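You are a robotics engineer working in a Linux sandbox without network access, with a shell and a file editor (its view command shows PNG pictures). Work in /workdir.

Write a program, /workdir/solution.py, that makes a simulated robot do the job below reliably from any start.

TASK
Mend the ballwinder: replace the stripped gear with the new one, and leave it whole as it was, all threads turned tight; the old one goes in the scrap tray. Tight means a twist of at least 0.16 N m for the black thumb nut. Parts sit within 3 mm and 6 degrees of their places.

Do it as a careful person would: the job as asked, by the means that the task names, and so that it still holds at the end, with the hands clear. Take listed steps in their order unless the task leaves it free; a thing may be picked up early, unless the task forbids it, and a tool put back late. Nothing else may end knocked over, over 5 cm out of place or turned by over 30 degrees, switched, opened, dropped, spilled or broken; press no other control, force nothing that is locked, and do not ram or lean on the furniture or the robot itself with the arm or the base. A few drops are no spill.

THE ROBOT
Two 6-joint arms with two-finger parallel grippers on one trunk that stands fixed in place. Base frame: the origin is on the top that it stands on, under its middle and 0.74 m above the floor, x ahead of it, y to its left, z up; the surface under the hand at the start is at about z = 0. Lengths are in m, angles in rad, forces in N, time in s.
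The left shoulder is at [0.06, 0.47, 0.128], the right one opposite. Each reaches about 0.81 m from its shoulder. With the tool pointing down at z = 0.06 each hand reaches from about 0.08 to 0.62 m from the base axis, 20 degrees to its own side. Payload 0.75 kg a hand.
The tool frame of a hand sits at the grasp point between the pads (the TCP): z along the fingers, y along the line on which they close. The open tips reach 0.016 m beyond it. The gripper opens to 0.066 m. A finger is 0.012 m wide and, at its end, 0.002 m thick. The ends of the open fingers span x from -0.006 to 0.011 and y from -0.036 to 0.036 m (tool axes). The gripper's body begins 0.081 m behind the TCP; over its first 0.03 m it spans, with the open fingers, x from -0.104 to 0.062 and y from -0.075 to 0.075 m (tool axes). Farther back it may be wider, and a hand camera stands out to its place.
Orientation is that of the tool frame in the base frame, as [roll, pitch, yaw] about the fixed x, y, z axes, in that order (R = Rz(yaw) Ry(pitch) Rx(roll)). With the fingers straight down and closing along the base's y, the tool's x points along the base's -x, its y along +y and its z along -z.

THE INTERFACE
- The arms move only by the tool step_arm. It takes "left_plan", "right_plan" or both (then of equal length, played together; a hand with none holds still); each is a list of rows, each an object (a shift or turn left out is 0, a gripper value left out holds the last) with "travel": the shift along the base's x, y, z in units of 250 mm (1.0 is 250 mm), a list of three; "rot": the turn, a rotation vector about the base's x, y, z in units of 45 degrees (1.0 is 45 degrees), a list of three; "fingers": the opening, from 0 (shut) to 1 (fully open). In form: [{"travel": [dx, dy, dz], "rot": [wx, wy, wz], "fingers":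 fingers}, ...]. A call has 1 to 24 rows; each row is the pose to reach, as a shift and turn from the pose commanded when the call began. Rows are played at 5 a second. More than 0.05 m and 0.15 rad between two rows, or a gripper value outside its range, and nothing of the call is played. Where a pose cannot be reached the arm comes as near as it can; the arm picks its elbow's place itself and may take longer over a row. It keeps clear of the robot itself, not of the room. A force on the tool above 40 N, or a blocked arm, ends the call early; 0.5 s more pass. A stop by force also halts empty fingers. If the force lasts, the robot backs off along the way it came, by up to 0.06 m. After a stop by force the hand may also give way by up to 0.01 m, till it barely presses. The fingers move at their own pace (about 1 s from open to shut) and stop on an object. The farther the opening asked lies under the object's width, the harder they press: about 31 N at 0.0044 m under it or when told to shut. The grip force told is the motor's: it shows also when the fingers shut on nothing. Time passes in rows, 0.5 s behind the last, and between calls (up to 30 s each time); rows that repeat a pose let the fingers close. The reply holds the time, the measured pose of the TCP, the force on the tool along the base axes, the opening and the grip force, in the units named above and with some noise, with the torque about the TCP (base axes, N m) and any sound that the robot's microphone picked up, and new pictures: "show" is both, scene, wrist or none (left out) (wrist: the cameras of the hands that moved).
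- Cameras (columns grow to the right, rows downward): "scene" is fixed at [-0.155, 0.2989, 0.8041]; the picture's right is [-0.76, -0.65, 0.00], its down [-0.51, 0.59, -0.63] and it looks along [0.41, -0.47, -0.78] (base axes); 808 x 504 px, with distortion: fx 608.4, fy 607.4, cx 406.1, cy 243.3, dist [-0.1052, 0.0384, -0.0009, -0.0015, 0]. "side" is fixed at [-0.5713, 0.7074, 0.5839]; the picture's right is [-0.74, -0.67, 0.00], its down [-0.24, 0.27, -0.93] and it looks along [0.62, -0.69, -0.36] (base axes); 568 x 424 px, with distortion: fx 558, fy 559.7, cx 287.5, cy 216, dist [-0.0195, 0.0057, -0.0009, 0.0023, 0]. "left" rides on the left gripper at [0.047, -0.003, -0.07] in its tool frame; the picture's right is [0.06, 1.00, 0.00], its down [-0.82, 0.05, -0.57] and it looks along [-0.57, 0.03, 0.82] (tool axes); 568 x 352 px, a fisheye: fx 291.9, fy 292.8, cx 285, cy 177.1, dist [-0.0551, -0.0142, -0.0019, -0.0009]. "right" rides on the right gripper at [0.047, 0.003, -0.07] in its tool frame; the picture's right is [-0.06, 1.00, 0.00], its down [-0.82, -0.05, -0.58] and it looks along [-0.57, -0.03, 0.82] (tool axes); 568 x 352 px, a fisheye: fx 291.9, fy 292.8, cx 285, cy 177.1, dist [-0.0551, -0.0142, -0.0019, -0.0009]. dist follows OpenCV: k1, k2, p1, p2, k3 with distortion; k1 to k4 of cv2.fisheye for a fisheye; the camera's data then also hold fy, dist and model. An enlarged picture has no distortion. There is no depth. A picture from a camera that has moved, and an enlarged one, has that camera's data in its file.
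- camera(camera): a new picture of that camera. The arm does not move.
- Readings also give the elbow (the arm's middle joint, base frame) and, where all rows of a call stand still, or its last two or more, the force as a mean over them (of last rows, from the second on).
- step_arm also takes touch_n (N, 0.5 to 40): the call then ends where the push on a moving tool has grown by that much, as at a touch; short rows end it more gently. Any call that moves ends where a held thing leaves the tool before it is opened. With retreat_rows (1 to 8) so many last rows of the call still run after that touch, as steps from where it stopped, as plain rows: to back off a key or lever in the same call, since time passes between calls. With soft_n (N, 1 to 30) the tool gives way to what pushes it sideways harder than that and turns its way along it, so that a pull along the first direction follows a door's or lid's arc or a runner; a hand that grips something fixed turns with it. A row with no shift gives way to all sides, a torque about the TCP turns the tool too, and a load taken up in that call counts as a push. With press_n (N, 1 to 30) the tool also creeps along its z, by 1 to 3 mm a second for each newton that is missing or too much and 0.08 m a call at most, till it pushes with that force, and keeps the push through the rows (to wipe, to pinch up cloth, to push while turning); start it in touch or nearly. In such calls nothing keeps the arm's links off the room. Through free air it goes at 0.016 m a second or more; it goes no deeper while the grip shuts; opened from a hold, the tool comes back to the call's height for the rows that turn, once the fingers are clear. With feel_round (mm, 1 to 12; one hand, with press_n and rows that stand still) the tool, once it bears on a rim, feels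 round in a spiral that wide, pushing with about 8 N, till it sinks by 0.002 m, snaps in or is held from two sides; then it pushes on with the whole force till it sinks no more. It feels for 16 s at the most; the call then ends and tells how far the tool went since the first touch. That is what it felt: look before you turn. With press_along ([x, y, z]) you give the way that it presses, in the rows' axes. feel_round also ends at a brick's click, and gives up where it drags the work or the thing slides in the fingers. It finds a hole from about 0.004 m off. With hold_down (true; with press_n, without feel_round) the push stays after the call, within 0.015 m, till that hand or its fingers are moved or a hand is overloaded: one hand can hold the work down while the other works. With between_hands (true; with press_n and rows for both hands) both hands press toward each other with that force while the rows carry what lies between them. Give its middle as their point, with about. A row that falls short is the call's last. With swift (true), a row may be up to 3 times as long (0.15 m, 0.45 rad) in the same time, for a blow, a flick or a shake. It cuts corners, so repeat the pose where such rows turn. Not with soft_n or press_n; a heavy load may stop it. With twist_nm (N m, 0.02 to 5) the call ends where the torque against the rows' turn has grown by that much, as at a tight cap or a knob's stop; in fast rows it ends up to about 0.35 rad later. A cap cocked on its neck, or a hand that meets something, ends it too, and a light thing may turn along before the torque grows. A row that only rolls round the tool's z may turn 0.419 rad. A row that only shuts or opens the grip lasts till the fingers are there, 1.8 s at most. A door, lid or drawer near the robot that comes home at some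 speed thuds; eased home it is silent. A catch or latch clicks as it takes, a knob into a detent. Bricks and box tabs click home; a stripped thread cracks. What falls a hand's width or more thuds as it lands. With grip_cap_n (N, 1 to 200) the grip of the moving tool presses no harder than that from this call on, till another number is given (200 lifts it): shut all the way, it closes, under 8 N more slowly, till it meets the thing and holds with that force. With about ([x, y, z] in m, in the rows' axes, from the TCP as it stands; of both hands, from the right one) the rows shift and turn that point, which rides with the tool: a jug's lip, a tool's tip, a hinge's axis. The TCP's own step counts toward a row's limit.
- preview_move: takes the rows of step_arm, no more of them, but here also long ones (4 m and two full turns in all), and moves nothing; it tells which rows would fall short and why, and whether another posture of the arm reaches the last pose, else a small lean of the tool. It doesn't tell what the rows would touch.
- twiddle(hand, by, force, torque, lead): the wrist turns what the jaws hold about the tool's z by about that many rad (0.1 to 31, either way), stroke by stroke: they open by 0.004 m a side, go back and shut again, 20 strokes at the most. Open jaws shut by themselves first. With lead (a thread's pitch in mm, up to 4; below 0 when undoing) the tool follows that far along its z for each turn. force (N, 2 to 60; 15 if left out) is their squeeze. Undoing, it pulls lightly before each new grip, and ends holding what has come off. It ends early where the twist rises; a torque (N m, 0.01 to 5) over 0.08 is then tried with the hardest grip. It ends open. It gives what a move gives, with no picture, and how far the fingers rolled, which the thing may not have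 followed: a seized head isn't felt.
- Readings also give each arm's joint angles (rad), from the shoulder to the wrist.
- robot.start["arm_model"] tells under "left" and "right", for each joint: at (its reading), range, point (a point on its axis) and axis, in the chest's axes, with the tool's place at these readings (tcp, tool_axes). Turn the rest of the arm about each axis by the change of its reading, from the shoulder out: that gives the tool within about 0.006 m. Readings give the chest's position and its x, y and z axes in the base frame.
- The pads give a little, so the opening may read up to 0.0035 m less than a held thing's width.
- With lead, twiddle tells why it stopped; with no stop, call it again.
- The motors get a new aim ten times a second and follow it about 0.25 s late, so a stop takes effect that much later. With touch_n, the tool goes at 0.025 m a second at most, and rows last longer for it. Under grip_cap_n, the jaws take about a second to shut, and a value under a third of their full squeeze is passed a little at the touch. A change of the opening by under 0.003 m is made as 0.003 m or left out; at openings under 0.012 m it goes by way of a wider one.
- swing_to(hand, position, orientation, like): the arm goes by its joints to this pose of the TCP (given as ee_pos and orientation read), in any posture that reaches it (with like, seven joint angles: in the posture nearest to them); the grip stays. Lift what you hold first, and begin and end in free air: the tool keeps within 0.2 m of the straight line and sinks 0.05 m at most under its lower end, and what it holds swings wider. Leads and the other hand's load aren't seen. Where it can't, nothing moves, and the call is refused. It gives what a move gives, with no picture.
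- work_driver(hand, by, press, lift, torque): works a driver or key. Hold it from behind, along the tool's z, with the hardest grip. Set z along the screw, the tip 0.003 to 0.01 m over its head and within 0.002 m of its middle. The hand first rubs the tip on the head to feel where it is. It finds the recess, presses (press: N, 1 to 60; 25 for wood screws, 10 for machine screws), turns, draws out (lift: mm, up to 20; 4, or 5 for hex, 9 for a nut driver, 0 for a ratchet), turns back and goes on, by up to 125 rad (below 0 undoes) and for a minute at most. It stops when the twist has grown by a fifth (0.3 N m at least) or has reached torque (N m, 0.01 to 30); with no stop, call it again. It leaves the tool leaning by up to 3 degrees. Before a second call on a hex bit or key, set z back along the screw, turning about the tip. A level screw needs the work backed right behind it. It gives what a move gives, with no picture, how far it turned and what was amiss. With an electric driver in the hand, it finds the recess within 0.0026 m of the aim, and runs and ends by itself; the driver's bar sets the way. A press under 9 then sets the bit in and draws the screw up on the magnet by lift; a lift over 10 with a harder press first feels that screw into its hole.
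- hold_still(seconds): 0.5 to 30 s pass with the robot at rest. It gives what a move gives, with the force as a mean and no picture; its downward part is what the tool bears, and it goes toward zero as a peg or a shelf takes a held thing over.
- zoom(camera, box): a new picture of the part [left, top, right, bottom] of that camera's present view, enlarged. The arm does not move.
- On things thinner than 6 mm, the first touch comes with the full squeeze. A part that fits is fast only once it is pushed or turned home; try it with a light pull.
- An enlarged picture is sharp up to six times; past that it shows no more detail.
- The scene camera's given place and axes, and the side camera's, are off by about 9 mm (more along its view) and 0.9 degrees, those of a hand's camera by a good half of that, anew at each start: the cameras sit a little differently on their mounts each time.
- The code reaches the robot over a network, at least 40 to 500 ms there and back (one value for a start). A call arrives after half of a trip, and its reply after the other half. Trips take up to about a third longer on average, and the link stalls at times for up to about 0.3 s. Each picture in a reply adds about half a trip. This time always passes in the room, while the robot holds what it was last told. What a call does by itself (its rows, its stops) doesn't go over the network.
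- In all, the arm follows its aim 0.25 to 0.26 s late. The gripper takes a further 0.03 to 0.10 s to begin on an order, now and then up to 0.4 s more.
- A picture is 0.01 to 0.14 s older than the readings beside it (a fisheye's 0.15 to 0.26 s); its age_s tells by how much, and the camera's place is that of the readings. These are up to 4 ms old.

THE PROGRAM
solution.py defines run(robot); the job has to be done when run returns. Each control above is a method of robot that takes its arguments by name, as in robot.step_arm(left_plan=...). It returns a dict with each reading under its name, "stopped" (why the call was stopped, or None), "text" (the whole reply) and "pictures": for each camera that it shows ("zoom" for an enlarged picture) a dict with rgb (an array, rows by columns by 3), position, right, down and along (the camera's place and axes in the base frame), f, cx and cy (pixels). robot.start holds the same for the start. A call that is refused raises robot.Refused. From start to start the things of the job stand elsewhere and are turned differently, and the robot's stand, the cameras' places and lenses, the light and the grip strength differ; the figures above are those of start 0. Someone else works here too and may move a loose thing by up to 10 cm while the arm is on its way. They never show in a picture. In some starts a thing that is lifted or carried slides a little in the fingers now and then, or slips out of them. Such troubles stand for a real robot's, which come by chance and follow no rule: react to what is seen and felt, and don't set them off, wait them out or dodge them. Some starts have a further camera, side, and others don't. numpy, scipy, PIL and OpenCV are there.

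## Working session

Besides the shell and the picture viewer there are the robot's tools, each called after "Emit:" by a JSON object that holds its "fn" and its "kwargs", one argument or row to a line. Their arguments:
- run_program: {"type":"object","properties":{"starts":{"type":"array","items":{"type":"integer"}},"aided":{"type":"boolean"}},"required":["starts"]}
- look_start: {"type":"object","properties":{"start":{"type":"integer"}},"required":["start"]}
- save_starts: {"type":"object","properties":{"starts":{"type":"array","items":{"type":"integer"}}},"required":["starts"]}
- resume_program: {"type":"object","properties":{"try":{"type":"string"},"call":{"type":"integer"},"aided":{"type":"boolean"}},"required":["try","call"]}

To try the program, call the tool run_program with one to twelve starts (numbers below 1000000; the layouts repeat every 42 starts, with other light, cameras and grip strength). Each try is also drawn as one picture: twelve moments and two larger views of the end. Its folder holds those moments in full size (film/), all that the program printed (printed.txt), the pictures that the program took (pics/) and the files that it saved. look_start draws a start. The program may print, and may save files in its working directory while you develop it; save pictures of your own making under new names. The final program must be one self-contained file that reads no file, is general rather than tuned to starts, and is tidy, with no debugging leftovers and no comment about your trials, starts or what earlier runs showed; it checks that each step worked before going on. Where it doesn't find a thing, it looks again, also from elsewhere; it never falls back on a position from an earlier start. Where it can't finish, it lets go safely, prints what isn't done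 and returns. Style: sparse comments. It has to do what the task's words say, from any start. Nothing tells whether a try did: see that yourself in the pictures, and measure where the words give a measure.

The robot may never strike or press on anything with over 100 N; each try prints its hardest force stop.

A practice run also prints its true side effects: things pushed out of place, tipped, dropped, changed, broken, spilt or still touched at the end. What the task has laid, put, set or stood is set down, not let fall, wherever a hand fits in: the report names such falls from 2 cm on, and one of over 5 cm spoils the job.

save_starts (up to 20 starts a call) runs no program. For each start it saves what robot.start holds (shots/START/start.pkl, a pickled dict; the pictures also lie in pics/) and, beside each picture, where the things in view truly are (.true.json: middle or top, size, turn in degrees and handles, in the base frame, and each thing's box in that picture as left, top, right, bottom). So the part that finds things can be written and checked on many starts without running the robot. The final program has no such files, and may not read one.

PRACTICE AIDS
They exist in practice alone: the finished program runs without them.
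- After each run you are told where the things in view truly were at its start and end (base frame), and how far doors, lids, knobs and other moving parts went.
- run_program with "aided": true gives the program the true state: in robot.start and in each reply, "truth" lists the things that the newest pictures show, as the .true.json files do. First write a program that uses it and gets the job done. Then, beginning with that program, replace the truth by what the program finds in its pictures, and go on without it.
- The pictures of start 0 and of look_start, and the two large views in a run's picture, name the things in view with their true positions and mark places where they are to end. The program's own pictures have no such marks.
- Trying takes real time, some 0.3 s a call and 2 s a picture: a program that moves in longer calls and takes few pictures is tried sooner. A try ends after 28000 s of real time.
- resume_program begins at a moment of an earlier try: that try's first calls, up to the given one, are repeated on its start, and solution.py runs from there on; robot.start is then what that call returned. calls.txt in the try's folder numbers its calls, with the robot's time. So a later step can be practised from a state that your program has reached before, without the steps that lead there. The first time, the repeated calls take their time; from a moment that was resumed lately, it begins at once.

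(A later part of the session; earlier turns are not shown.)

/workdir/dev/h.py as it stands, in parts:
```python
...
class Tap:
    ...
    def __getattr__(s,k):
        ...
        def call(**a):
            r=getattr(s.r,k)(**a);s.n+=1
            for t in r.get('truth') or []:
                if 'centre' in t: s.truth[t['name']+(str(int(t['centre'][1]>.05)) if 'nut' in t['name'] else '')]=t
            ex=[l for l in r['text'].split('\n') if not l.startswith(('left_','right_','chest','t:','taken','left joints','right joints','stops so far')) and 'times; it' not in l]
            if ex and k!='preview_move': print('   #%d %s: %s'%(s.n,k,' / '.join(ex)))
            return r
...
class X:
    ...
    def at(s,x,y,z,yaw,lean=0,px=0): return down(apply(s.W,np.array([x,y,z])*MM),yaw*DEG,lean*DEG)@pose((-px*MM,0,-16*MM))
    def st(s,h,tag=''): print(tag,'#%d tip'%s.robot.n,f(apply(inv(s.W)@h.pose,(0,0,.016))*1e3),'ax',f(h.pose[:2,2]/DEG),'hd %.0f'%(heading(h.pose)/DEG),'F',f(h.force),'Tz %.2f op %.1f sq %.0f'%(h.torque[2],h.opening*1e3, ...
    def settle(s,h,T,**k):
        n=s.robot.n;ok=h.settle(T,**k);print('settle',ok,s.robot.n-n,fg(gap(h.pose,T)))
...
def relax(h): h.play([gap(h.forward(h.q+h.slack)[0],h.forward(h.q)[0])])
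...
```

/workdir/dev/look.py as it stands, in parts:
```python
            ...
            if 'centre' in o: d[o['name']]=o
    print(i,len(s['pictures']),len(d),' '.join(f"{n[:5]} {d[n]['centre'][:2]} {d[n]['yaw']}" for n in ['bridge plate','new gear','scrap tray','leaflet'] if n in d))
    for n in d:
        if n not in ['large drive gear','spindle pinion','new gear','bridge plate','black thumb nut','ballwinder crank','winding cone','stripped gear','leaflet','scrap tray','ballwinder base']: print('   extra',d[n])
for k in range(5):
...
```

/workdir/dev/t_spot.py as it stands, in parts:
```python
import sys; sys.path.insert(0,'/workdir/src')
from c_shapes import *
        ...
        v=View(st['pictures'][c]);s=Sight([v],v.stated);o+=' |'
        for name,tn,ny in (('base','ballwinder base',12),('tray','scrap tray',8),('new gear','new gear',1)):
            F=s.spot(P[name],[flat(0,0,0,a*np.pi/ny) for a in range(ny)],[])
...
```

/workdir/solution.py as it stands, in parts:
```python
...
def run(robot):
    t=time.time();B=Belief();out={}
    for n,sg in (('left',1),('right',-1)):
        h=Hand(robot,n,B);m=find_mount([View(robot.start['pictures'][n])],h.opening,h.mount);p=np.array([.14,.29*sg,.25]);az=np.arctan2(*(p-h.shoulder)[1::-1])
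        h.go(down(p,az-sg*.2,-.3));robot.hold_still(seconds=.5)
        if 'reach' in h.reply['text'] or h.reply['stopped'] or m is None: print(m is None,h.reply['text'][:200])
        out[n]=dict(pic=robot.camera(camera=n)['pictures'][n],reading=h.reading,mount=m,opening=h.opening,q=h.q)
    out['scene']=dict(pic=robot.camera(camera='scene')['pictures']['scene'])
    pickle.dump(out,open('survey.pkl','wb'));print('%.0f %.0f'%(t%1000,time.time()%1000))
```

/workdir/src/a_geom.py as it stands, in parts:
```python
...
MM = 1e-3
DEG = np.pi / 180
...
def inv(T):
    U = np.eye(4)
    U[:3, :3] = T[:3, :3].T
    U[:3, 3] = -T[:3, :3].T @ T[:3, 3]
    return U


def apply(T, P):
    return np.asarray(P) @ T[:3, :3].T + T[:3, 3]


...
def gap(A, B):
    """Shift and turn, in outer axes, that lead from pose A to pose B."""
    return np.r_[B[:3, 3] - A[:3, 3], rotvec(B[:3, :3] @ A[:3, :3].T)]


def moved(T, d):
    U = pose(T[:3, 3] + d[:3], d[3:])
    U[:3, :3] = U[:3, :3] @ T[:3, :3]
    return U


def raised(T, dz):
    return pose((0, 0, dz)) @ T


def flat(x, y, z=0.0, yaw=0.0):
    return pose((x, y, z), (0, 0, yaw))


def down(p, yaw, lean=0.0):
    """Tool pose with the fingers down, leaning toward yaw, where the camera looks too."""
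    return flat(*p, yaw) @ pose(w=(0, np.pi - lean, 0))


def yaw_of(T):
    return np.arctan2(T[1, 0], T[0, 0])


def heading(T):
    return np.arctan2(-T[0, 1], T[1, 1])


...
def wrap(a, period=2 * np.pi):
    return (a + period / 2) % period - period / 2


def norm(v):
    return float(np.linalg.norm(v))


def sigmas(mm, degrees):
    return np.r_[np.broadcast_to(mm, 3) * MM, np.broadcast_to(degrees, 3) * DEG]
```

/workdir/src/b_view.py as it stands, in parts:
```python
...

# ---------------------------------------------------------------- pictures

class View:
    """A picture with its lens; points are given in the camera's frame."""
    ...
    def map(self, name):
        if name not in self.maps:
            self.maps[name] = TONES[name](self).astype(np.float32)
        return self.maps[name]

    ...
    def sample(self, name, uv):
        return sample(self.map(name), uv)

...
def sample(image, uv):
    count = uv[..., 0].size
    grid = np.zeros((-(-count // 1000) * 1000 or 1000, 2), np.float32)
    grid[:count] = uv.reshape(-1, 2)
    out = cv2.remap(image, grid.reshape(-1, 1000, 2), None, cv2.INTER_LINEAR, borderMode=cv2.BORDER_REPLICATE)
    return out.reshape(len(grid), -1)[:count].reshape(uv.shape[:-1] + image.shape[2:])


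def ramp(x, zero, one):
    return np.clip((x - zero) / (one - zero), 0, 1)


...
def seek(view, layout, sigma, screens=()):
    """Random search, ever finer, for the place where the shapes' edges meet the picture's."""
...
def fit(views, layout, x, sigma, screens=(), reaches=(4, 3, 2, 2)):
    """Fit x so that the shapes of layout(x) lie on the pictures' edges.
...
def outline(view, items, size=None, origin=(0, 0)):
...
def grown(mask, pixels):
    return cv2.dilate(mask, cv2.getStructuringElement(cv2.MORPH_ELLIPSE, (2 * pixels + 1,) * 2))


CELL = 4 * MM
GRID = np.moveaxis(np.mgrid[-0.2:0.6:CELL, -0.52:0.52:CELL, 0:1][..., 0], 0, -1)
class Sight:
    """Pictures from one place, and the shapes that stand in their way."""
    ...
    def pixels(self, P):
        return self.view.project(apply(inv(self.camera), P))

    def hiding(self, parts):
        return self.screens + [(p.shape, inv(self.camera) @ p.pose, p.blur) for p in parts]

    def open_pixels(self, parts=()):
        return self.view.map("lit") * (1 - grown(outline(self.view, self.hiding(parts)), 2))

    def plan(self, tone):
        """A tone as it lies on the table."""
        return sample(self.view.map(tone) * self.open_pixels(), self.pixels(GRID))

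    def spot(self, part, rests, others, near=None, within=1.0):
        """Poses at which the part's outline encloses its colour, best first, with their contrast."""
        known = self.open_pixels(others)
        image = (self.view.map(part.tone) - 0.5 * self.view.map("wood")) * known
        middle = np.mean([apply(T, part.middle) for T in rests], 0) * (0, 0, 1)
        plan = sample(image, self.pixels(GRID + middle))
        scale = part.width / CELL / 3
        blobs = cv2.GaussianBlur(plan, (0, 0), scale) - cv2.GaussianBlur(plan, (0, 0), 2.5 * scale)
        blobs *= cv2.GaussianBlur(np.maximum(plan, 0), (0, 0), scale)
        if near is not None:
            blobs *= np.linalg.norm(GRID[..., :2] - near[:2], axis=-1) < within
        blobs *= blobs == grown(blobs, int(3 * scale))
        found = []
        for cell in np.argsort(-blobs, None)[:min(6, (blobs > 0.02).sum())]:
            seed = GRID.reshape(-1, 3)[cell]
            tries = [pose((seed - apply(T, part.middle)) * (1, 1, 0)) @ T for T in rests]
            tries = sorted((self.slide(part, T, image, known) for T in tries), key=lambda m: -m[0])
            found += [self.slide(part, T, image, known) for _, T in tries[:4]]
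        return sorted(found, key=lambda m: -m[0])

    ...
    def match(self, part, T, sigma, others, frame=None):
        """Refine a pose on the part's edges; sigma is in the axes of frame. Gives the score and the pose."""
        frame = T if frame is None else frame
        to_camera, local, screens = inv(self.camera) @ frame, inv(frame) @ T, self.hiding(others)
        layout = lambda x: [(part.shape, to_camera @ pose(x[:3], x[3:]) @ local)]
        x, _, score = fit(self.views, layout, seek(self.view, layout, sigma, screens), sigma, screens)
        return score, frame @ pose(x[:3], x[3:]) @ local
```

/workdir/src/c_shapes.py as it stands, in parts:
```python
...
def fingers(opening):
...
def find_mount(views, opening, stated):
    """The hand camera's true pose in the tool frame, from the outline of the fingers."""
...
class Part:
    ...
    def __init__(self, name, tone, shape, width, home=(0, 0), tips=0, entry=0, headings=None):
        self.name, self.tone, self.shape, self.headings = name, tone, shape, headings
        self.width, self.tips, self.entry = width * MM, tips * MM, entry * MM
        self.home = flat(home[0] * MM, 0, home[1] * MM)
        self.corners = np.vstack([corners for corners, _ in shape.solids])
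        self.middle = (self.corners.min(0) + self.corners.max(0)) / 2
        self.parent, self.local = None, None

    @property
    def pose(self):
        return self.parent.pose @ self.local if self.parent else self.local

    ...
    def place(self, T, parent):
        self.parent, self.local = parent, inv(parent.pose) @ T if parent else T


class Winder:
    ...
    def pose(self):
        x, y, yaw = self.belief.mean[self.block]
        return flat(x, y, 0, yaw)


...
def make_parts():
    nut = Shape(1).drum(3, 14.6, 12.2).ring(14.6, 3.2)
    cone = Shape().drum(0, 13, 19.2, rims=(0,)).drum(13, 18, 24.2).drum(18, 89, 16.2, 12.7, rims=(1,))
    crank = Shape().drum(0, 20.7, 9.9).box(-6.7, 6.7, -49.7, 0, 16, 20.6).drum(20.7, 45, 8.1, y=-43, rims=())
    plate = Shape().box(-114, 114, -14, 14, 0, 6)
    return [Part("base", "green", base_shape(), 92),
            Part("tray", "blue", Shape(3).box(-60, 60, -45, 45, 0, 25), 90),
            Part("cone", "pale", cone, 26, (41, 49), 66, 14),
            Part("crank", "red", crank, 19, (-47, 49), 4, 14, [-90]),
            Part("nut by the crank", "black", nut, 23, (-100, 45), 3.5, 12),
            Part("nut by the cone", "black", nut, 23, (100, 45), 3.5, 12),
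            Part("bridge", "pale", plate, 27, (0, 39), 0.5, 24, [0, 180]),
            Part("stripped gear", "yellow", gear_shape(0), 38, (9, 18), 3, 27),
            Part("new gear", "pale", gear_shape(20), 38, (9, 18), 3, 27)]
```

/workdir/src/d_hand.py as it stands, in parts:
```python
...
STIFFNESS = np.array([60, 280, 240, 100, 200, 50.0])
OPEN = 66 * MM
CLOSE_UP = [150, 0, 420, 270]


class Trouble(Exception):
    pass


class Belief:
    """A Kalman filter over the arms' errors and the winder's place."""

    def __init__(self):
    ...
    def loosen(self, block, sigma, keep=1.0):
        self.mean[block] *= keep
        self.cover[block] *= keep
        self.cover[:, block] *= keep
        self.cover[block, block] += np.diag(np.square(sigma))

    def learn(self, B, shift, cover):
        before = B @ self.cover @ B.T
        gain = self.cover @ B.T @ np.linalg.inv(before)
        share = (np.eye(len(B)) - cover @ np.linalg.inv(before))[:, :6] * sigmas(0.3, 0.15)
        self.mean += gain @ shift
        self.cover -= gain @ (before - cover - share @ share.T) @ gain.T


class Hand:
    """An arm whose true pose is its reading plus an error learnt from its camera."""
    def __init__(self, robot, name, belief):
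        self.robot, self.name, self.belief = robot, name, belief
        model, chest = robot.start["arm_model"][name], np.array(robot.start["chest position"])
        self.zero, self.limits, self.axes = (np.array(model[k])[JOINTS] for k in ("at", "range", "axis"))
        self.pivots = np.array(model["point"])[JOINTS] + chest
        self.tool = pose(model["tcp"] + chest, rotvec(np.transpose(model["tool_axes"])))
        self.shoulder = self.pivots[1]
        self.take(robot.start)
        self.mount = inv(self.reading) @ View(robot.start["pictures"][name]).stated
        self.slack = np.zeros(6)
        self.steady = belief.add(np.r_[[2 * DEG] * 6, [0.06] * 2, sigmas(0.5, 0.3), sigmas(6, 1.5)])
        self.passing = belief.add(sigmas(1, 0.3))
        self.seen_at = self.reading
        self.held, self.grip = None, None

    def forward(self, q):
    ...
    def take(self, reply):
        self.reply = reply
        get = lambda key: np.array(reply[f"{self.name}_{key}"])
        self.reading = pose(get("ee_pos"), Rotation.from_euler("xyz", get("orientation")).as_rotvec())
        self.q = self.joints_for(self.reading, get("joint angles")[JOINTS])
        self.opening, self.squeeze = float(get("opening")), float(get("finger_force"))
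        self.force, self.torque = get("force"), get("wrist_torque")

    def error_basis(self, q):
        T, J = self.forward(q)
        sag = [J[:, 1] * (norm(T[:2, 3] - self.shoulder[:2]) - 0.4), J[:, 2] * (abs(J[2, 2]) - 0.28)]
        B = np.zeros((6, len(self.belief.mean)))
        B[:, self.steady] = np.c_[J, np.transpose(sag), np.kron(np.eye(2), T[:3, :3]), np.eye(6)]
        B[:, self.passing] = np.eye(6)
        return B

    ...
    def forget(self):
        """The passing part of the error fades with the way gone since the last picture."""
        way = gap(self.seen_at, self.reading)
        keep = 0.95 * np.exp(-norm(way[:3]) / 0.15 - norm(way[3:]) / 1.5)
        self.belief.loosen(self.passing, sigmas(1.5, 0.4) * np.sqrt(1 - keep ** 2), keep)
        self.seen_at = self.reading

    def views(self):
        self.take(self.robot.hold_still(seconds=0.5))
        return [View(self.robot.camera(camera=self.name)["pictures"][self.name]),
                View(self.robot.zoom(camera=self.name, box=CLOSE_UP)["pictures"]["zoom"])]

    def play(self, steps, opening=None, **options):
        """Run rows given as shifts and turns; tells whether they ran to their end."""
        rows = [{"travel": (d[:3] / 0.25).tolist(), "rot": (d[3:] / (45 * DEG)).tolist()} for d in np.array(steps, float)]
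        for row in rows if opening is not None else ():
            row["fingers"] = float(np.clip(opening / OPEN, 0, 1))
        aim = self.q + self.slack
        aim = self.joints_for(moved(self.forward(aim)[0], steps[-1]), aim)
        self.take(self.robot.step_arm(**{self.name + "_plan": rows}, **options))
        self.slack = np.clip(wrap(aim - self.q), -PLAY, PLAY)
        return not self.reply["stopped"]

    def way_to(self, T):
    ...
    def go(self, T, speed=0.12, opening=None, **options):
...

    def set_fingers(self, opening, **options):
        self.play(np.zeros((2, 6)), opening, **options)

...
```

```bash
cd /workdir && python3 - <<'E'
s=open('src/d_hand.py').read()
s=s.replace('''class Trouble(Exception):
    pass
''','''class Trouble(Exception):
    pass


class Slipped(Exception):
    pass
''')
s=s.replace("        self.held, self.grip = None, None\n","        self.held, self.reading_known = None, False\n".replace(", self.reading_known","").replace(", False",""))
s=s.replace('''    def views(self):
        self.take(self.robot.hold_still(seconds=0.5))
        return [View(self.robot.camera(camera=self.name)["pictures"][self.name]),
                View(self.robot.zoom(camera=self.name, box=CLOSE_UP)["pictures"]["zoom"])]
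''','''    def sight(self):
        self.take(self.robot.hold_still(seconds=0.5))
        self.forget()
        views = [View(self.robot.camera(camera=self.name)["pictures"][self.name]),
                 View(self.robot.zoom(camera=self.name, box=CLOSE_UP)["pictures"]["zoom"])]
        return Sight(views, self.pose @ self.mount, [(fingers(self.opening), inv(self.mount), 1.5 * MM)])

    def bearing(self, p):
        return np.arctan2(p[1] - self.shoulder[1], p[0] - self.shoulder[0])

    def roll(self, T):
        return wrap(heading(T) - self.bearing(T[:3, 3]))

    def reach(self, T):
        return norm(T[:2, 3] - self.shoulder[:2])

    def balls(self, opening):
        """Balls (x, y, z, r) in the tool frame that cover the hand and its load."""
        finger = [(4, 2, 9, 7), (2, 6, -6, 11), (0, 12, -26, 18), (-2, 18, -52, 26)]
        balls = [(x, side * (y + opening / MM / 2), z, r) for x, y, z, r in finger for side in (1, -1)]
        balls += [(0, y, -94, 27) for y in (-55, -28, 0, 28, 55)]
        balls += [(-7, 0, -135, 36), (0, 0, -195, 36), (-55, 0, -125, 20), (-90, 0, -118, 28), (51, 0, -79, 17)]
        load = apply(self.held.local, self.held.dots) if self.held else np.zeros((0, 3))
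        return np.r_[np.array(balls) * MM, np.pad(load, ((0, 0), (0, 1)))]
''')
s=s.replace('''        for row in rows if opening is not None else ():
            row["fingers"] = float(np.clip(opening / OPEN, 0, 1))
''','''        for row, width in zip(rows, np.broadcast_to(opening, len(rows))) if opening is not None else ():
            row["fingers"] = float(np.clip(width / OPEN, 0, 1))
''')
s=s.replace('''        return not self.reply["stopped"]
''','''        if self.held and self.opening < self.held.width / 2:
            raise Slipped
        return not self.reply["stopped"]
''')
a=s.index('    def set_fingers')
s=s[:a]+'''    def relax(self):
        self.play([gap(self.forward(self.q + self.slack)[0], self.forward(self.q)[0])])

    def open(self, opening):
        self.held = None
        self.play(np.zeros((2, 6)), opening, grip_cap_n=200)

    def shut(self, force=200):
        self.play(np.zeros((2, 6)), 0, grip_cap_n=force)

    def push(self, newtons):
        """Make the resting tool push down harder by this much, without drifting sideways."""
        J = self.forward(self.q)[1]
        return self.play([J @ (J[2] * -newtons / STIFFNESS)])

    def spin(self, turns, opening=None, **options):
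        """Roll through these angles about the middle of the pads, following a thread."""
        axis = -self.reading[:3, 2] - SAG * (self.reading[:3, 3] - self.shoulder) * (1, 1, 0)
        steps = np.outer(turns, np.r_[0, 0, PITCH / (2 * np.pi), axis])
        return self.play(steps, opening, about=(self.pose[:3, 0] * PAD).tolist(), swift=True, **options)
'''
s=s.replace('OPEN = 66 * MM\n','SAG = 0.04\nOPEN = 66 * MM\nTIP = 16 * MM\nPAD = 2.5 * MM\nPITCH = 1 * MM\n')
open('src/d_hand.py','w').write(s)
s=open('src/c_shapes.py').read()
s=s.replace('''        self.parent, self.local = None, None
''','''        self.dots = np.r_[self.corners[::3], shape.points[::8]]
        self.top = self.corners[:, 2].max()
        self.parent, self.local = None, None
''')
open('src/c_shapes.py','w').write(s)
E
cat > src/e_bench.py <<'E'
from d_hand import *  # BUILD
from devlog import *  # BUILD


# ---------------------------------------------------------------- the bench: what lies where, and ways between

POLE = np.array([(0, 0, 0.06, 0.047), (0, 0, 0.1, 0.037)]
                + [(-0.28 * (z - 0.09), 0, z, 0.022) for z in np.arange(0.12, 0.6, 0.03)])


def spins(count, span=2 * np.pi):
    return [flat(0, 0, 0, span * i / count) for i in range(count)]


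def clearance(poses, balls, posts):
    """The least distance between balls that ride through the poses and upright posts (x, y, top, r)."""
    least = 1.0
    for T in poses:
        d = apply(T, balls[:, :3])[:, None] - posts[:, :3]
        aside, above = np.hypot(d[..., 0], d[..., 1]) - posts[:, 3], d[..., 2]
        distance = np.where((aside > 0) & (above > 0), np.hypot(aside, above), np.maximum(aside, above))
        least = min(least, (distance - balls[:, 3:]).min())
    return least


class Bench:
    def __init__(self, robot):
        self.robot, self.belief = robot, Belief()
        self.winder = Winder(self.belief)
        self.hands = [Hand(robot, name, self.belief) for name in ("left", "right")]
        self.parts = make_parts()
        self.base, self.tray, self.cone, self.crank, *self.nuts, self.bridge, self.old, self.new = self.parts
        self.cameras = {name: View(picture).stated for name, picture in robot.start["pictures"].items()
                        if name in ("scene", "side")}
        self.bare, self.leaflet = np.zeros(GRID.shape[:2], bool), np.zeros((0, 4))

    def others(self, *parts):
        return [p for p in self.parts if p.local is not None and p not in parts]

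    def fitted(self):
        return [p for p in self.parts if p.parent is self.winder]

    def fixed_sights(self):
        for name, camera in self.cameras.items():
            yield Sight([View(self.robot.camera(camera=name)["pictures"][name])], camera)

    def align(self, sight, frame, cover):
        """Fit a shift of the frame that carries the camera, and one of the winder."""
        fitted, winder, mount = self.fitted(), self.winder.pose, inv(frame) @ sight.camera
        screens = sight.hiding(self.others(*fitted))

        def layout(x):
            T = inv(moved(frame, x[:6]) @ mount) @ moved(winder, np.r_[x[6:8], 0, 0, 0, x[8]])
            return [(p.shape, T @ p.local) for p in fitted]

        return fit(sight.views, layout, seek(sight.view, layout, cover, screens), cover, screens)

    def look(self, hand):
        """A hand's pictures; where they show the winder, hand and winder are placed anew by them."""
        sight, belief = hand.sight(), self.belief
        sight.shows_winder = False
        if sample(sight.open_pixels(), sight.pixels(apply(self.winder.pose, self.base.dots))).mean() < 0.12:
            trace(self, "look", hand, sight, "no winder")  # DEV
            return sight
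        belief.loosen(self.winder.block, [0.5 * MM, 0.5 * MM, 0.2 * DEG])
        B = np.r_[hand.error_basis(hand.q), np.eye(len(belief.mean))[self.winder.block]]
        tries = []
        for slid in (0, 12):
            doubt = np.array([MM, MM, 0.3 * DEG]) * slid
            x, cover, score = self.align(sight, hand.pose, B @ belief.cover @ B.T + np.diag(np.pad(doubt, (6, 0)) ** 2))
            tries.append((score - 0.004 * slid, x, cover, doubt))
            if score > 0.58:
                break
        score, x, cover, doubt = max(tries, key=lambda m: m[0])
        if score > 0.36:
            belief.loosen(self.winder.block, doubt)
            belief.learn(B, x, cover)
            sight.camera, sight.shows_winder = hand.pose @ hand.mount, True
        trace(self, "look", hand, sight, fg(x[:6]), f(x[6:] / [MM, MM, DEG]), *["%.2f" % t[0] for t in tries])  # DEV
        return sight

    def locate(self, sight, part, sigma, least=0.4):
        frame = part.parent.pose if isinstance(part.parent, Hand) else None
        score, T = sight.match(part, part.pose, sigma, self.others(part), frame)
        found = score > least and sight.colour(part, T, self.others(part)) > 0.4
        trace(self, "locate", part, T, "%.2f %.2f" % (score, sight.colour(part, T, self.others(part))), found)  # DEV
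        if found:
            part.place(T, part.parent)
        return found

    def pick_out(self, sight, part, near=None, within=0.2):
        """Search a picture for a loose part."""
        others = self.others(part)
        rests = spins({self.tray: 8, self.bridge: 24}.get(part, 1), np.pi)
        for contrast, T in sight.spot(part, rests, others, near, within)[:4]:
            if contrast < 0.85:
                break
            score, fine = sight.match(part, T, sigmas([3, 3, 0.5], [0.3, 0.3, 8]), others)
            trace(self, "spot", part, fine, "%.2f %.2f" % (contrast, score))  # DEV
            if contrast + score > 1.5 or contrast > (0.85 if part is self.tray else 1.15):
                part.place(fine if score > 0.4 else T, None)
                return True
        return False

    def lookouts(self, near=None):
        """Pictures from the fixed cameras, then from hands that go and look, the nearest places first."""
        yield from self.fixed_sights()
        x, y = self.winder.pose[:2, 3]
        places = [np.array([x + dx, y + dy, 0.2]) for dy in (0.1, -0.1, 0.25, -0.25) for dx in (0.07, -0.02)]
        for p in sorted(places, key=lambda p: 0 if near is None else norm(p[:2] - near[:2])):
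            p[1] = np.clip(p[1], -0.27, 0.27)
            hand = min(self.hands, key=lambda h: h.reach(pose(p)))
            self.make_room(hand)
            self.travel(hand, down(p, hand.bearing(p), -0.3), OPEN)
            yield self.look(hand)

    def find(self, part, sights=()):
        near = None if part.local is None else part.pose[:3, 3]
        part.parent = part.local = None
        for source in (sights, self.lookouts(near)):
            if any(self.pick_out(sight, part, near) for sight in source):
                return
        raise Trouble(f"the {part.name} is nowhere to be seen")

    def find_winder(self, sights):
        riders = [self.base, self.cone, self.crank, *self.nuts, self.bridge, self.old]
        found = []
        for sight in sights:
            for contrast, T in sight.spot(self.base, spins(18, np.pi), [])[:8]:
                for W in (T @ turn for turn in spins(2)):
                    colours = [sight.colour(p, W @ p.home) for p in (self.cone, self.crank, *self.nuts)]
                    found.append((contrast + np.mean(colours), W, sight))
        score, W, sight = max(found, key=lambda m: m[0], default=(0, None, None))
        trace(self, "winder", *["%.2f" % m[0] for m in sorted(found, key=lambda m: -m[0])[::4]])  # DEV
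        if score < 0.95:
            return False
        for part in riders:
            part.parent, part.local = self.winder, part.home
        self.belief.mean[self.winder.block] = *W[:2, 3], yaw_of(W)
        cover = np.diag(np.r_[sigmas(0.1, 0.01), 6 * MM, 6 * MM, 4 * DEG] ** 2)
        self.belief.mean[self.winder.block] += self.align(sight, sight.camera, cover)[0][6:]
        return True

    def survey(self):
        for hand in self.hands:
            hand.go(self.resting(hand), opening=OPEN)
        sights = []
        for hand in self.hands:
            sight = hand.sight()
            for views in (sight.views, [View(self.robot.start["pictures"][hand.name])]):
                mount = find_mount(views, hand.opening, hand.mount)
                if mount is not None:
                    break
            else:
                raise Trouble(f"the {hand.name} camera doesn't show its fingers")
            hand.mount, sight.screens = mount, [(fingers(hand.opening), inv(mount), 1.5 * MM)]
            sights.append(sight)
        fixed = list(self.fixed_sights())
        if not (self.find_winder(fixed[:1]) or self.find_winder(fixed[1:] + sights)):
            raise Trouble("the ballwinder is nowhere to be seen")
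        sights = []
        for hand in self.hands:
            end = min((nut.pose for nut in self.nuts), key=hand.reach)
            sights.append(self.look(hand))
            self.travel(hand, down((*end[:2, 3], 0.2), hand.bearing(end[:3, 3]), -0.35))
            sights.append(self.look_at_winder(hand))
            self.rest(hand)
        for name, sight in zip(self.cameras, fixed):
            x, _, score = self.align(sight, sight.camera, np.diag(np.r_[sigmas(9, 0.9), [1e-4] * 3] ** 2))
            trace(self, "camera", name, fg(x[:6]), "%.2f" % score)  # DEV
            if score > 0.4:
                sight.camera = self.cameras[name] = moved(sight.camera, x[:6])
        self.map_table(sights + fixed[:1])
        for part in (self.tray, self.new):
            self.find(part, sights + fixed)

    def look_at_winder(self, hand):
        """Look, from higher up if need be, till the winder is recognised."""
        start = hand.pose
        for rise in (0, 0.03, 0.07, 0.12):
            if rise:
                hand.go(raised(start, rise))
                self.belief.loosen(self.winder.block, [rise / 8, rise / 8, rise])
            sight = self.look(hand)
            if sight.shows_winder:
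                return sight
        raise Trouble("the ballwinder can't be made out")

    def footprint(self, parts):
        mask = np.zeros(GRID.shape[:2], np.uint8)
        for part in parts:
            cells = (apply(part.pose, part.corners) - GRID[0, 0])[:, 1::-1] / CELL
            cv2.fillConvexPoly(mask, cv2.convexHull(np.int32(cells.round())), 1)
        return mask

    def map_table(self, sights):
        """Where bare wood shows, and posts for the leaflet, which leans away from the winder."""
        wood = np.max([sight.plan("wood") for sight in sights], 0) > 0.5
        self.bare = cv2.medianBlur(np.uint8(wood), 5) > 0
        elsewhere = ~self.bare & (grown(self.footprint([self.base]), 5) == 0) & (np.linalg.norm(GRID, axis=-1) > 0.08)
        print_ = np.max([sight.plan("green") for sight in sights], 0) > 0.7
        sheet = GRID[::4, ::4][(elsewhere & (grown(np.uint8(print_ & elsewhere), 15) > 0))[::4, ::4]]
        if len(sheet):
            away = sheet - self.winder.pose[:3, 3]
            foot = min(away, key=norm)
            sheet[:, 2] = np.clip(2 * (away @ foot / norm(foot) - norm(foot)), 0, 0.25) + 0.02
            self.leaflet = np.pad(sheet, ((0, 0), (0, 1)), constant_values=0.008)

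    def free_place(self, hand, part, margin):
        """A pose on bare table, handy to the hand and with room around the part."""
        taken = grown(self.footprint(self.others(part)), 1) | (np.linalg.norm(GRID, axis=-1) < 0.075)
        room = cv2.distanceTransform(np.uint8(self.bare & (taken == 0)), cv2.DIST_L2, 5) * CELL
        home = self.winder.pose @ part.home
        cells = GRID[::2, ::2].reshape(-1, 3)
        reach = np.linalg.norm(cells[:, :2] - hand.shoulder[:2], axis=1)
        cells = cells[(cells[:, 0] > -0.01) & (cells[:, 0] < home[0, 3] + 0.12) & (reach > 0.19) & (reach < 0.5)]
        best = []
        for turn in np.arange(-6, 7) * 15 * DEG if part is self.bridge else [0]:
            T = flat(0, 0, 0, yaw_of(home) + turn)
            dots = (cells[:, None] + apply(T, part.dots) - GRID[0, 0])[..., 1::-1] / CELL
            merit = np.minimum(sample(room, dots).min(1), margin) - 0.002 * abs(turn)
            merit -= 0.04 * np.linalg.norm(cells - home[:3, 3] * (1, 1, 0), axis=1)
            best.append((merit.max(), pose(cells[merit.argmax()]) @ T))
        merit, T = max(best, key=lambda m: m[0])
        trace(self, "place", part.name, f(T[:2, 3] / MM), "%.0f %.0f" % (yaw_of(T) / DEG, merit / MM))  # DEV
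        if merit < 0:
            raise Trouble(f"there is no room to put the {part.name} down")
        return T

    def posts(self, hand, *but):
        dots = [np.pad(apply(p.pose, p.dots), ((0, 0), (0, 1))) for p in self.others(hand.held, *but)]
        other, = (h for h in self.hands if h is not hand)
        balls = other.balls(other.opening)
        tops = apply(other.pose, balls[:, :3]) + balls[:, 3:] * (0, 0, 1)
        return np.vstack([POLE, self.leaflet, np.c_[tops, balls[:, 3]], *dots])

    def roomiest(self, hand, poses, opening, *but):
        """The index of the pose with enough room and the least roll of the wrist."""
        balls, posts = hand.balls(opening)[:18], self.posts(hand, *but)
        return np.argmax([min(clearance([T], balls, posts), 0.025) - 0.003 * abs(hand.roll(T))
                          - (abs(hand.roll(T)) > 2.9) for T in poses])

    def route(self, hand, goal, opening):
        """Poses of a low way to above the goal that keeps clear of things."""
        start = hand.pose
        turn = hand.roll(goal) - hand.roll(start) + wrap(hand.bearing(goal[:3, 3]) - hand.bearing(start[:3, 3]))
        way = gap(start, moved(goal, np.r_[0, 0, 0, 0, 0, -turn]))
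        balls, posts = hand.balls(opening), self.posts(hand)
        best = (np.inf, None)
        for rise in (0, 0.02, 0.04, 0.07, 0.1, 0.14):
            for bow in (0, 0.04, -0.04, 0.09):
                for begin, end in ((0, 1), (0, 0.4), (0.6, 1)):
                    cost = rise + abs(bow) / 2 + 0.01 * (1 + begin - end)
                    if cost >= best[0]:
                        continue
                    count = int(max((norm(way[:2]) + 2 * abs(bow)) / 0.02, abs(turn) / (end - begin) / 0.2)) + 3
                    height = max(way[2], 0) + rise
                    poses = [moved(moved(start, np.r_[s * way[:2], height, s * way[3:]]),
                                   np.r_[bow * np.sin(np.pi * s), 0, 0, 0, 0, turn * ramp(s, begin, end)])
                             for s in np.linspace(0, 1, count)]
                    cost += 12 * max(0.018 - clearance(poses, balls, posts), 0)
                    best = min(best, (cost, poses), key=lambda m: m[0])
        trace(self, "route", hand.name, f(goal[:3, 3] / MM), "roll %.1f cost %.3f z %.3f" % (hand.roll(goal), best[0], best[1][0][2, 3]))  # DEV
        return best[1]

    def travel(self, hand, goal, opening=None):
        corners = [hand.pose, *self.route(hand, goal, opening or hand.opening), goal]
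        legs = [gap(a, b) for a, b in zip(corners, corners[1:])]
        rows = np.cumsum([0] + [max(norm(d[:2]) / 0.03, abs(d[2]) / 0.02, norm(d[3:]) / 0.135, 1e-6) for d in legs])
        marks = np.interp(np.linspace(0, rows[-1], int(rows[-1]) + 2), rows, np.arange(len(rows)))[:-1]
        poses = [moved(corners[int(m)], legs[int(m)] * (m % 1)) for m in marks]
        for i in range(0, len(poses) - 1, 20):
            if not hand.play([gap(poses[i], T) for T in poses[i + 1:i + 21]], opening):
                raise Trouble(f"the {hand.name} arm was stopped on its way")
        hand.go(goal, opening=opening)

    def resting(self, hand):
        p = (0.14, 0.62 * hand.shoulder[1], 0.25)
        return down(p, hand.bearing(p) - 0.4 * hand.shoulder[1], -0.3)

    def rest(self, hand):
        if norm(gap(hand.pose, self.resting(hand))[:3]) > 0.03:
            self.travel(hand, self.resting(hand))

    def make_room(self, hand):
        for other in self.hands:
            if other is not hand:
                self.rest(other)
E
python3 - <<'E'
s=open('/workdir/src/b_view.py').read()
s=s.replace('''    def spot(self, part''','''    def colour(self, part, T, others=()):
        """How much of the part's outline at T has the part's colour."""
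        inside = outline(self.view, [(part.shape, inv(self.camera) @ T)])
        inside = inside * self.open_pixels([p for p in others if p.pose[2, 3] > T[2, 3] + 3 * MM])
        return (inside * self.view.map(part.tone)).sum() / (inside.sum() + 1)

    def spot(self, part''')
open('/workdir/src/b_view.py','w').write(s)
E
cat > src/devlog.py <<'E'
import numpy as np, pickle, time
from a_geom import *
f=lambda v:'['+' '.join('%.1f'%x for x in np.ravel(v))+']'
fg=lambda d:f(np.array(d)/([MM]*3+[DEG]*3))
NAMES={'base':'ballwinder base','tray':'scrap tray','cone':'winding cone','crank':'ballwinder crank','bridge':'bridge plate','nut by the crank':'black thumb nut','nut by the cone':'black thumb nut'}
MID={'cone':(0,0,.045),'crank':(0,-.0207,.024),'bridge':(0,0,.003),'tray':(0,0,.0125),'nut by the crank':(0,0,.0073),'nut by the cone':(0,0,.0073)}
T0=time.time()
def truerel(b,part,T):
    tr=b.robot.truth;B=tr.get('ballwinder base');c=tr.get(NAMES.get(part.name,part.name))
    if not B or not c: return ''
    B=B[0];mine=apply(inv(b.winder.pose)@T,MID.get(part.name,(0,0,.01)));Wt=inv(flat(*B['centre'][:2],0,B['yaw']*DEG))
    t=min(c,key=lambda t:norm(apply(Wt,t['centre'])-mine))
    return 'true-est %s tilt %s'%(f((apply(Wt,t['centre'])-mine)/MM).replace('.0',''),t['tilt'])
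def trace(b,tag,*a):
    if tag=='look':
        h,s,*a=a;a=[h.name[0]]+a
        with open('looks.pkl','ab') as o: pickle.dump(dict(n=b.robot.n,hand=h.name,camera=s.camera,mount=h.mount,opening=h.opening,W=b.winder.pose,q=h.q,reading=h.reading,parts={p.name:p.pose for p in b.others()},fitted=[p.name for p in b.fitted()]),o)
    if tag in('locate','spot'):
        p,T,*a=a;a=[p.name,fg(gap(p.pose,T)) if p.local is not None else f(T[:3,3]/MM),*a,truerel(b,p,T)]
        with open('looks.pkl','ab') as o: pickle.dump(dict(n=b.robot.n,part=p.name,pose=T),o)
    if tag=='hand':
        h,*a=a;a=[*a,h.name[0],'tip',f(apply(inv(b.winder.pose)@h.pose,(.0025,0,.016))*1e3),'ax',f(h.pose[:2,2]/DEG),'roll %.1f'%h.roll(h.pose),'F',f(h.force),'Tz %.2f op %.1f'%(h.torque[2],h.opening*1e3)]
    with open('trace.txt','a') as o: print(b.robot.n,tag,*a,file=o)
class Tap:
    def __init__(s,robot,n=0): s.r=robot;s.n=n;s.start=robot.start;s.Refused=robot.Refused;s.truth={};s.t=0
    def __getstate__(s): return dict(n=s.n,truth=s.truth,t=s.t)
    def __getattr__(s,k):
        if k.startswith('__') or k=='r': raise AttributeError(k)
        def call(**a):
            s.n+=1;r=getattr(s.r,k)(**a);new={};s.t=r.get('t',s.t)
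            for t in r.get('truth') or []:
                if 'centre' in t: new.setdefault(t['name'],[]).append(t)
            s.truth.update(new)
            ex=[l for l in r['text'].split('\n') if l and not l.startswith(('left_','right_','chest','t:','taken','left joints','right joints','stops so far')) and 'times; it' not in l]
            if ex and k!='preview_move':
                with open('trace.txt','a') as o: print(s.n,'!!',k,' / '.join(ex)[:230].replace('; the commanded pose is now the measured one',''),file=o)
            return r
        return call
E
cat > dev/drive.py <<'E'
import sys; sys.path.insert(0,'/workdir/src')
import traceback,glob,shutil,os
from f_job import *
def drive(robot,resume=None,stop=None,first=None,extra=None):
    t0=time.time()
    if resume:
        path,=glob.glob('/workdir/runs/%s/state_%s_*.pkl'%resume);job=pickle.load(open(path,'rb'));k=resume[1];job.robot.r=robot;job.robot.Refused=robot.Refused;job.robot.start=robot.start
        for p,q in zip(job.parts,make_parts()): p.__dict__.update({a:b for a,b in q.__dict__.items() if a not in('parent','local')})
    else: job=Job(Tap(robot));k=0
    try:
        if first: first(job)
        for i,(name,step) in enumerate(job.steps()):
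            if i<k: continue
            if i>k: pickle.dump(job,open('state_%d_%d.pkl'%(i,job.robot.n),'wb'))
            if i==stop: break
            trace(job,'=====',i,name,'t=%.0f real=%.0f'%(job.robot.t,time.time()-t0));step()
        else: print('ALL DONE')
        if extra: extra(job)
    except Exception as e:
        trace(job,'FAILED',traceback.format_exc()[-700:]);print('FAILED in',i,name,repr(e)[:200])
    print('real %.0f'%(time.time()-t0))
E
```

```text
(no output)
```

```bash
cd /workdir && cat > src/f_job.py <<'E'
from e_bench import *  # BUILD


# ---------------------------------------------------------------- the job

THREAD = 6 * MM
TIGHT = 0.3
SEARCH = [(0, 0), (0, 0)] + [(r * np.cos(2.4 * i), r * np.sin(2.4 * i)) for i, r in enumerate(np.linspace(0.8, 2.2, 10))]


def tool_at(p, yaw):
    return down(p, yaw) @ pose((-PAD, 0, -TIP))


class Job(Bench):
    def steps(self):
        first, second = self.nuts
        return [("survey the table", self.begin),
                ("take off the cone", lambda: self.remove(self.far, self.cone, self.pull_cone)),
                ("take off the nut by the cone", lambda: self.remove(self.far, second, self.unscrew)),
                ("take off the crank", lambda: self.remove(self.near, self.crank, self.pull_crank)),
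                ("take off the nut by the crank", lambda: self.remove(self.near, first, self.unscrew)),
                ("take off the bridge", lambda: self.remove(self.near, self.bridge, self.lift_off)),
                ("scrap the stripped gear", lambda: self.remove(self.far, self.old, self.lift_off)),
                ("fit the new gear", lambda: self.refit(self.new, self.let_seat)),
                ("fit the bridge", lambda: self.refit(self.bridge, self.let_seat)),
                ("tighten the nut by the crank", lambda: self.refit(first, self.screw_down)),
                ("tighten the nut by the cone", lambda: self.refit(second, self.screw_down)),
                ("fit the crank", lambda: self.refit(self.crank, self.press_home)),
                ("fit the cone", lambda: self.refit(self.cone, self.press_home))]

    def begin(self):
        self.survey()
        self.near, self.far = sorted(self.hands, key=lambda h: h.reach(self.nuts[0].pose) - h.reach(self.nuts[1].pose))
        self.outward = np.sign(self.winder.pose[0, 1])

    def leeway(self, part):
        yaw = {self.crank: 8, self.bridge: 4, self.new: 6, self.tray: 6}.get(part, 0.1)
        if part.parent is None:
            return sigmas([7, 7, 2.5], [0.5, 0.5, yaw])
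        if part.parent is not self.winder:
            return sigmas([3, 0.5, 3], [1.2, 5, yaw])
        if part in (self.cone, self.crank):
            return sigmas([1, 1, 3], [1.5, 1.5, yaw])
        return sigmas([0.6, 0.6, 3], [0.7, 0.7, 0.4 if part is self.bridge else yaw])

    def height(self, part):
        """How far the part is above its seat."""
        return part.pose[2, 3] - part.home[2, 3]

    def reach_for(self, hand, part, headings=None):
        """Bring the open fingers round a part."""
        opening = min(part.width + 20 * MM, OPEN)
        turns = np.array(headings or part.headings or range(0, 360, 15)) * DEG
        over = min(part.top - part.tips, 24 * MM) + 8 * MM
        at = lambda turn: tool_at(apply(part.pose, (0, 0, part.tips)), yaw_of(part.pose) + turn)
        for _ in range(6):
            turn = turns[self.roomiest(hand, [at(t) for t in turns], opening, part)]
            self.travel(hand, raised(at(turn), over + 0.025), opening)
            for height, across, tries in ((over, 2, 2), (0, 1.5, 2), (0, 0.8, 5)):
                if part.parent:
                    self.locate(self.look_at_winder(hand), part, self.leeway(part))
                elif not self.locate(self.look(hand), part, self.leeway(part)):
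                    hand.go(raised(at(turn), over + 0.09), opening=OPEN)
                    self.find(part, [self.look(hand)])
                    break
                hand.settle(raised(at(turn), height), across * MM, 2 * across * MM, 1.2 * across * DEG, tries)
            else:
                trace(self, "hand", hand, "round")  # DEV
                return
        raise Trouble(f"the {part.name} keeps getting away")

    def grip(self, hand, part, force=200):
        hand.shut(force)
        trace(self, "hand", hand, "shut")  # DEV
        if abs(hand.opening - part.width) > 4 * MM:
            raise Slipped

    def take(self, hand, part):
        part.place(part.pose, hand)
        part.local[1, 3] = 0
        hand.held = part

    def check_hold(self, hand, part, sight):
        if not any(self.locate(sight, part, wider * self.leeway(part)) for wider in (1, 3)):
            trace(self, "HOLD UNSEEN")  # DEV

    def draw_up(self, hand, part, most, steer=0.5):
        """Lift the gripped part off its pins; false if it holds against a pull of most newtons."""
        start, way = hand.pose, part.entry - self.height(part) + 4 * MM
        for _ in range(25):
            miss = gap(hand.pose, start)
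            trace(self, "hand", hand, "up")  # DEV
            if -miss[2] > way:
                break
            if hand.force[2] < -most:
                return False
            hand.go(moved(hand.pose, np.r_[steer * miss[:2], 3.5 * MM, steer / 2 * miss[3:]]))
        self.take(hand, part)
        part.local = inv(start) @ hand.pose @ part.local
        part.local[1, 3] = 0
        hand.go(raised(hand.pose, 0.012), 0.05)
        return True

    def pull_against(self, hand, part, headings, holder, spot, facing, lean):
        """Pull a part off its shaft while the other hand's shut tips hold the winder down."""
        down_on = lambda: (self.winder.pose @ pose(np.array(spot) * MM, (0, lean * DEG, 0))
                           @ tool_at((0, 0, 0), facing * self.outward * DEG))
        self.travel(holder, raised(down_on(), 0.03), 0.03)
        self.look_at_winder(holder)
        holder.shut()
        holder.settle(raised(down_on(), 0.008), 1.5 * MM, 3 * MM, 2 * DEG, 4)
        holder.go(raised(down_on(), -1 * MM), 0.02)
        self.reach_for(hand, part, headings)
        self.grip(hand, part)
        for _ in range(2):
            holder.push(8)
            trace(self, "hand", holder, "push")  # DEV
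        free = self.draw_up(hand, part, 35, 0)
        holder.push(-16)
        holder.go(raised(holder.pose, 0.025), 0.06)
        self.travel(holder, self.resting(holder))
        if not free:
            raise Trouble(f"the {part.name} won't come off")

    def pull_cone(self, hand, part):
        self.pull_against(hand, part, [45 * self.outward], self.near, (-47, 0, 70), 150, -28)

    def pull_crank(self, hand, part):
        self.pull_against(hand, part, None, self.far, (66, 0, 45), 30, 28)

    def sweep(self, hand, nut):
        """The widest range of the wrist's roll that is free at this nut."""
        p = apply(nut.pose, (0, 0, nut.tips))
        rolls = np.arange(-2.8, 2.81, 0.1)
        posts = np.r_[POLE, self.leaflet]
        free = [clearance([tool_at(p, hand.bearing(p) + r)], hand.balls(0.034), posts) > 0.02 for r in rolls]
        spans = [(a, b) for i, a in enumerate(rolls) for j, b in enumerate(rolls) if i < j < i + 44 and all(free[i:j + 1])]
        if not spans:
            raise Trouble(f"there is no room to turn the {nut.name}")
        return max(spans, key=lambda s: s[1] - s[0] - 0.01 * abs(s[0] + s[1]))

    def wind_to(self, hand, nut, roll, across=1.2 * MM):
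        """Open round the nut, roll the wrist back and centre the fingers again."""
        opening = nut.width + 11 * MM
        turn = roll - hand.roll(hand.pose)
        hand.spin(np.linspace(0, turn, int(abs(turn) / 0.44) + 2), opening)
        self.locate(self.look_at_winder(hand), nut, sigmas([0.2, 0.2, 1.5], 0.3))
        z = max(nut.local[2, 3], nut.home[2, 3])
        nut.local = raised(nut.home, z - nut.home[2, 3])
        reply = hand.reply
        hand.settle(tool_at(apply(nut.pose, (0, 0, nut.tips)), heading(hand.pose)), across, 2 * MM, 1 * DEG, 4)
        if hand.reply is not reply:
            hand.relax()
        trace(self, "hand", hand, "wound h=%.1f" % (self.height(nut) / MM))  # DEV

    def unscrew(self, hand, nut):
        self.make_room(hand)
        low, high = self.sweep(hand, nut)
        self.reach_for(hand, nut, [(hand.bearing(nut.pose[:3, 3]) + np.clip(0, low, high) - yaw_of(nut.pose)) / DEG])
        hand.relax()
        self.wind_to(hand, nut, low, 0.8 * MM)
        self.grip(hand, nut)
        hand.spin(np.linspace(0, 1, 6))
        turned = 1.0
        while turned < 14 * 2 * np.pi:
            self.wind_to(hand, nut, low)
            hand.spin(np.linspace(0, high - low, 11), 0, grip_cap_n=15)
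            turned += high - low
            if turned > (THREAD / PITCH + 0.4) * 2 * np.pi:
                self.wind_to(hand, nut, np.clip(0, low, high), 0.8 * MM)
                self.grip(hand, nut)
                start = hand.pose
                if self.draw_up(hand, nut, 10):
                    return
                hand.open(nut.width + 11 * MM)
                hand.go(start)
        raise Trouble(f"the {nut.name} won't come off")

    def lift_off(self, hand, part):
        self.make_room(hand)
        self.reach_for(hand, part, [0, 180])
        self.grip(hand, part)
        if not self.draw_up(hand, part, 16):
            raise Trouble(f"the {part.name} won't come off")

    def remove(self, hand, part, loosen):
        loosen(hand, part)
        self.check_hold(hand, part, self.look(hand))
        if part is self.crank:
            place = lambda: self.winder.pose @ flat(-151 * MM, 33 * MM * self.outward, 0, np.pi / 2)
        elif part is self.old:
            place = lambda: flat(*self.tray.pose[:2, 3], 4 * MM)
        else:
            T = self.free_place(hand, part, {self.cone: 0.045, self.bridge: 0.025}.get(part, 0.035))
            place = lambda: T
        place = self.carry(hand, part, place, 0.04)
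        self.check_hold(hand, part, self.look(hand))
        hand.settle(raised(place() @ inv(part.local), 0.012), 2 * MM, 3 * MM, 2 * DEG, 3)
        self.lower(hand, part, place, 3 * MM, -5 * MM)
        self.release(hand, part, None)

    def carry(self, hand, part, place, over):
        """Bring the held part above a place; a round one is turned to suit the hand."""
        turns = spins(1 if part.headings else 24)
        turn = turns[self.roomiest(hand, [place() @ T @ inv(part.local) for T in turns], part.width + 12 * MM)]
        self.travel(hand, raised(place() @ turn @ inv(part.local), over))
        return lambda: place() @ turn

    def lower(self, hand, part, place, step, floor, gate=None):
        """Sink in steps, keeping over the place, till the part rests on something or reaches the floor given."""
        heights = []
        for _ in range(45):
            miss = gap(part.pose, place())
            trace(self, "  sink", fg(-miss), f(hand.force))  # DEV
            waiting = gate is not None and 1.5 * MM < -miss[2] - gate < 4.5 * MM and norm(miss[:2]) > 0.7 * MM
            heights += [] if waiting else [-miss[2]]
            back = round(6 * MM / step) + 1
            if -miss[2] < floor or hand.force[2] > 13 or (len(heights) > back and heights[-back] - heights[-1] < 1.5 * MM):
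                break
            shift = np.r_[np.clip(0.6 * miss[:2], -MM, MM), 0 if waiting else -step, 0.3 * miss[3:]]
            hand.go(moved(part.pose, shift) @ inv(part.local))

    def release(self, hand, part, parent):
        part.place(part.pose, parent)
        hand.push(-np.clip(hand.force[2], 0, 40))
        hand.open(part.width + 12 * MM)
        seen = self.locate(self.look(hand), part, self.leeway(part))
        hand.go(raised(hand.pose, part.top - part.tips + 0.015), 0.06)
        return seen

    def pick_up(self, part):
        hand = min(self.hands, key=lambda h: h.reach(part.pose) + 0.3 * h.reach(self.winder.pose @ part.home))
        self.make_room(hand)
        self.reach_for(hand, part)
        self.grip(hand, part)
        self.take(hand, part)
        hand.go(raised(hand.pose, 0.02), 0.05)
        self.check_hold(hand, part, self.look(hand))
        return hand

    def thread_on(self, hand, part):
        """Lower the held part over its pins, trying a little aside where it lands on them."""
        seat = self.carry(hand, part, lambda: self.winder.pose @ part.home, part.entry + 0.022)
        for offset in SEARCH:
            aim = lambda: pose(np.r_[offset, 0] * MM) @ seat()
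            for height, across in ((12, 1.5), (8, 0.8)):
                self.check_hold(hand, part, self.look_at_winder(hand))
                hand.settle(raised(aim(), part.entry + height * MM) @ inv(part.local), across * MM, 2.5 * MM, across * 0.6 * DEG, 4)
            self.lower(hand, part, aim, 1.5 * MM, -3 * MM, part.entry)
            self.check_hold(hand, part, self.look(hand))
            trace(self, "LANDED", fg(gap(seat(), part.pose)))  # DEV
            if self.height(part) < part.entry - 3 * MM:
                return
            hand.push(-np.clip(hand.force[2], 0, 40))
            hand.go(raised(hand.pose, 0.014), 0.03)
        raise Trouble(f"the {part.name} won't go on")

    def refit(self, part, fasten):
        hand = self.pick_up(part)
        self.thread_on(hand, part)
        fasten(hand, part)

    def let_seat(self, hand, part):
        self.release(hand, part, self.winder)

    def screw_down(self, hand, nut):
        pass

    def press_home(self, hand, part):
        pass
E
cat > solution.py <<'E'
import sys; sys.path.insert(0,'/workdir/dev')
from drive import *
def run(robot): drive(robot,stop=7)
E
cat > dev/tr.sh <<'E'
#!/bin/bash
# usage: tr.sh RUN from to [grep -v pattern]
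awk -v a=$2 -v b=$3 '$2=="====="{k=$3} k>=a&&k<=b' /workdir/runs/$1/trace.txt | grep -vE "${4:-^$}" | sed 's/nut by the crank/nutA/;s/nut by the cone/nutB/;s/-0\.0/0/g;s/\b0\.0\b/0/g;s/\b0\././g'
E
chmod +x dev/tr.sh; cd src && python3 -c "import f_job"
```

```text
(no output)
```

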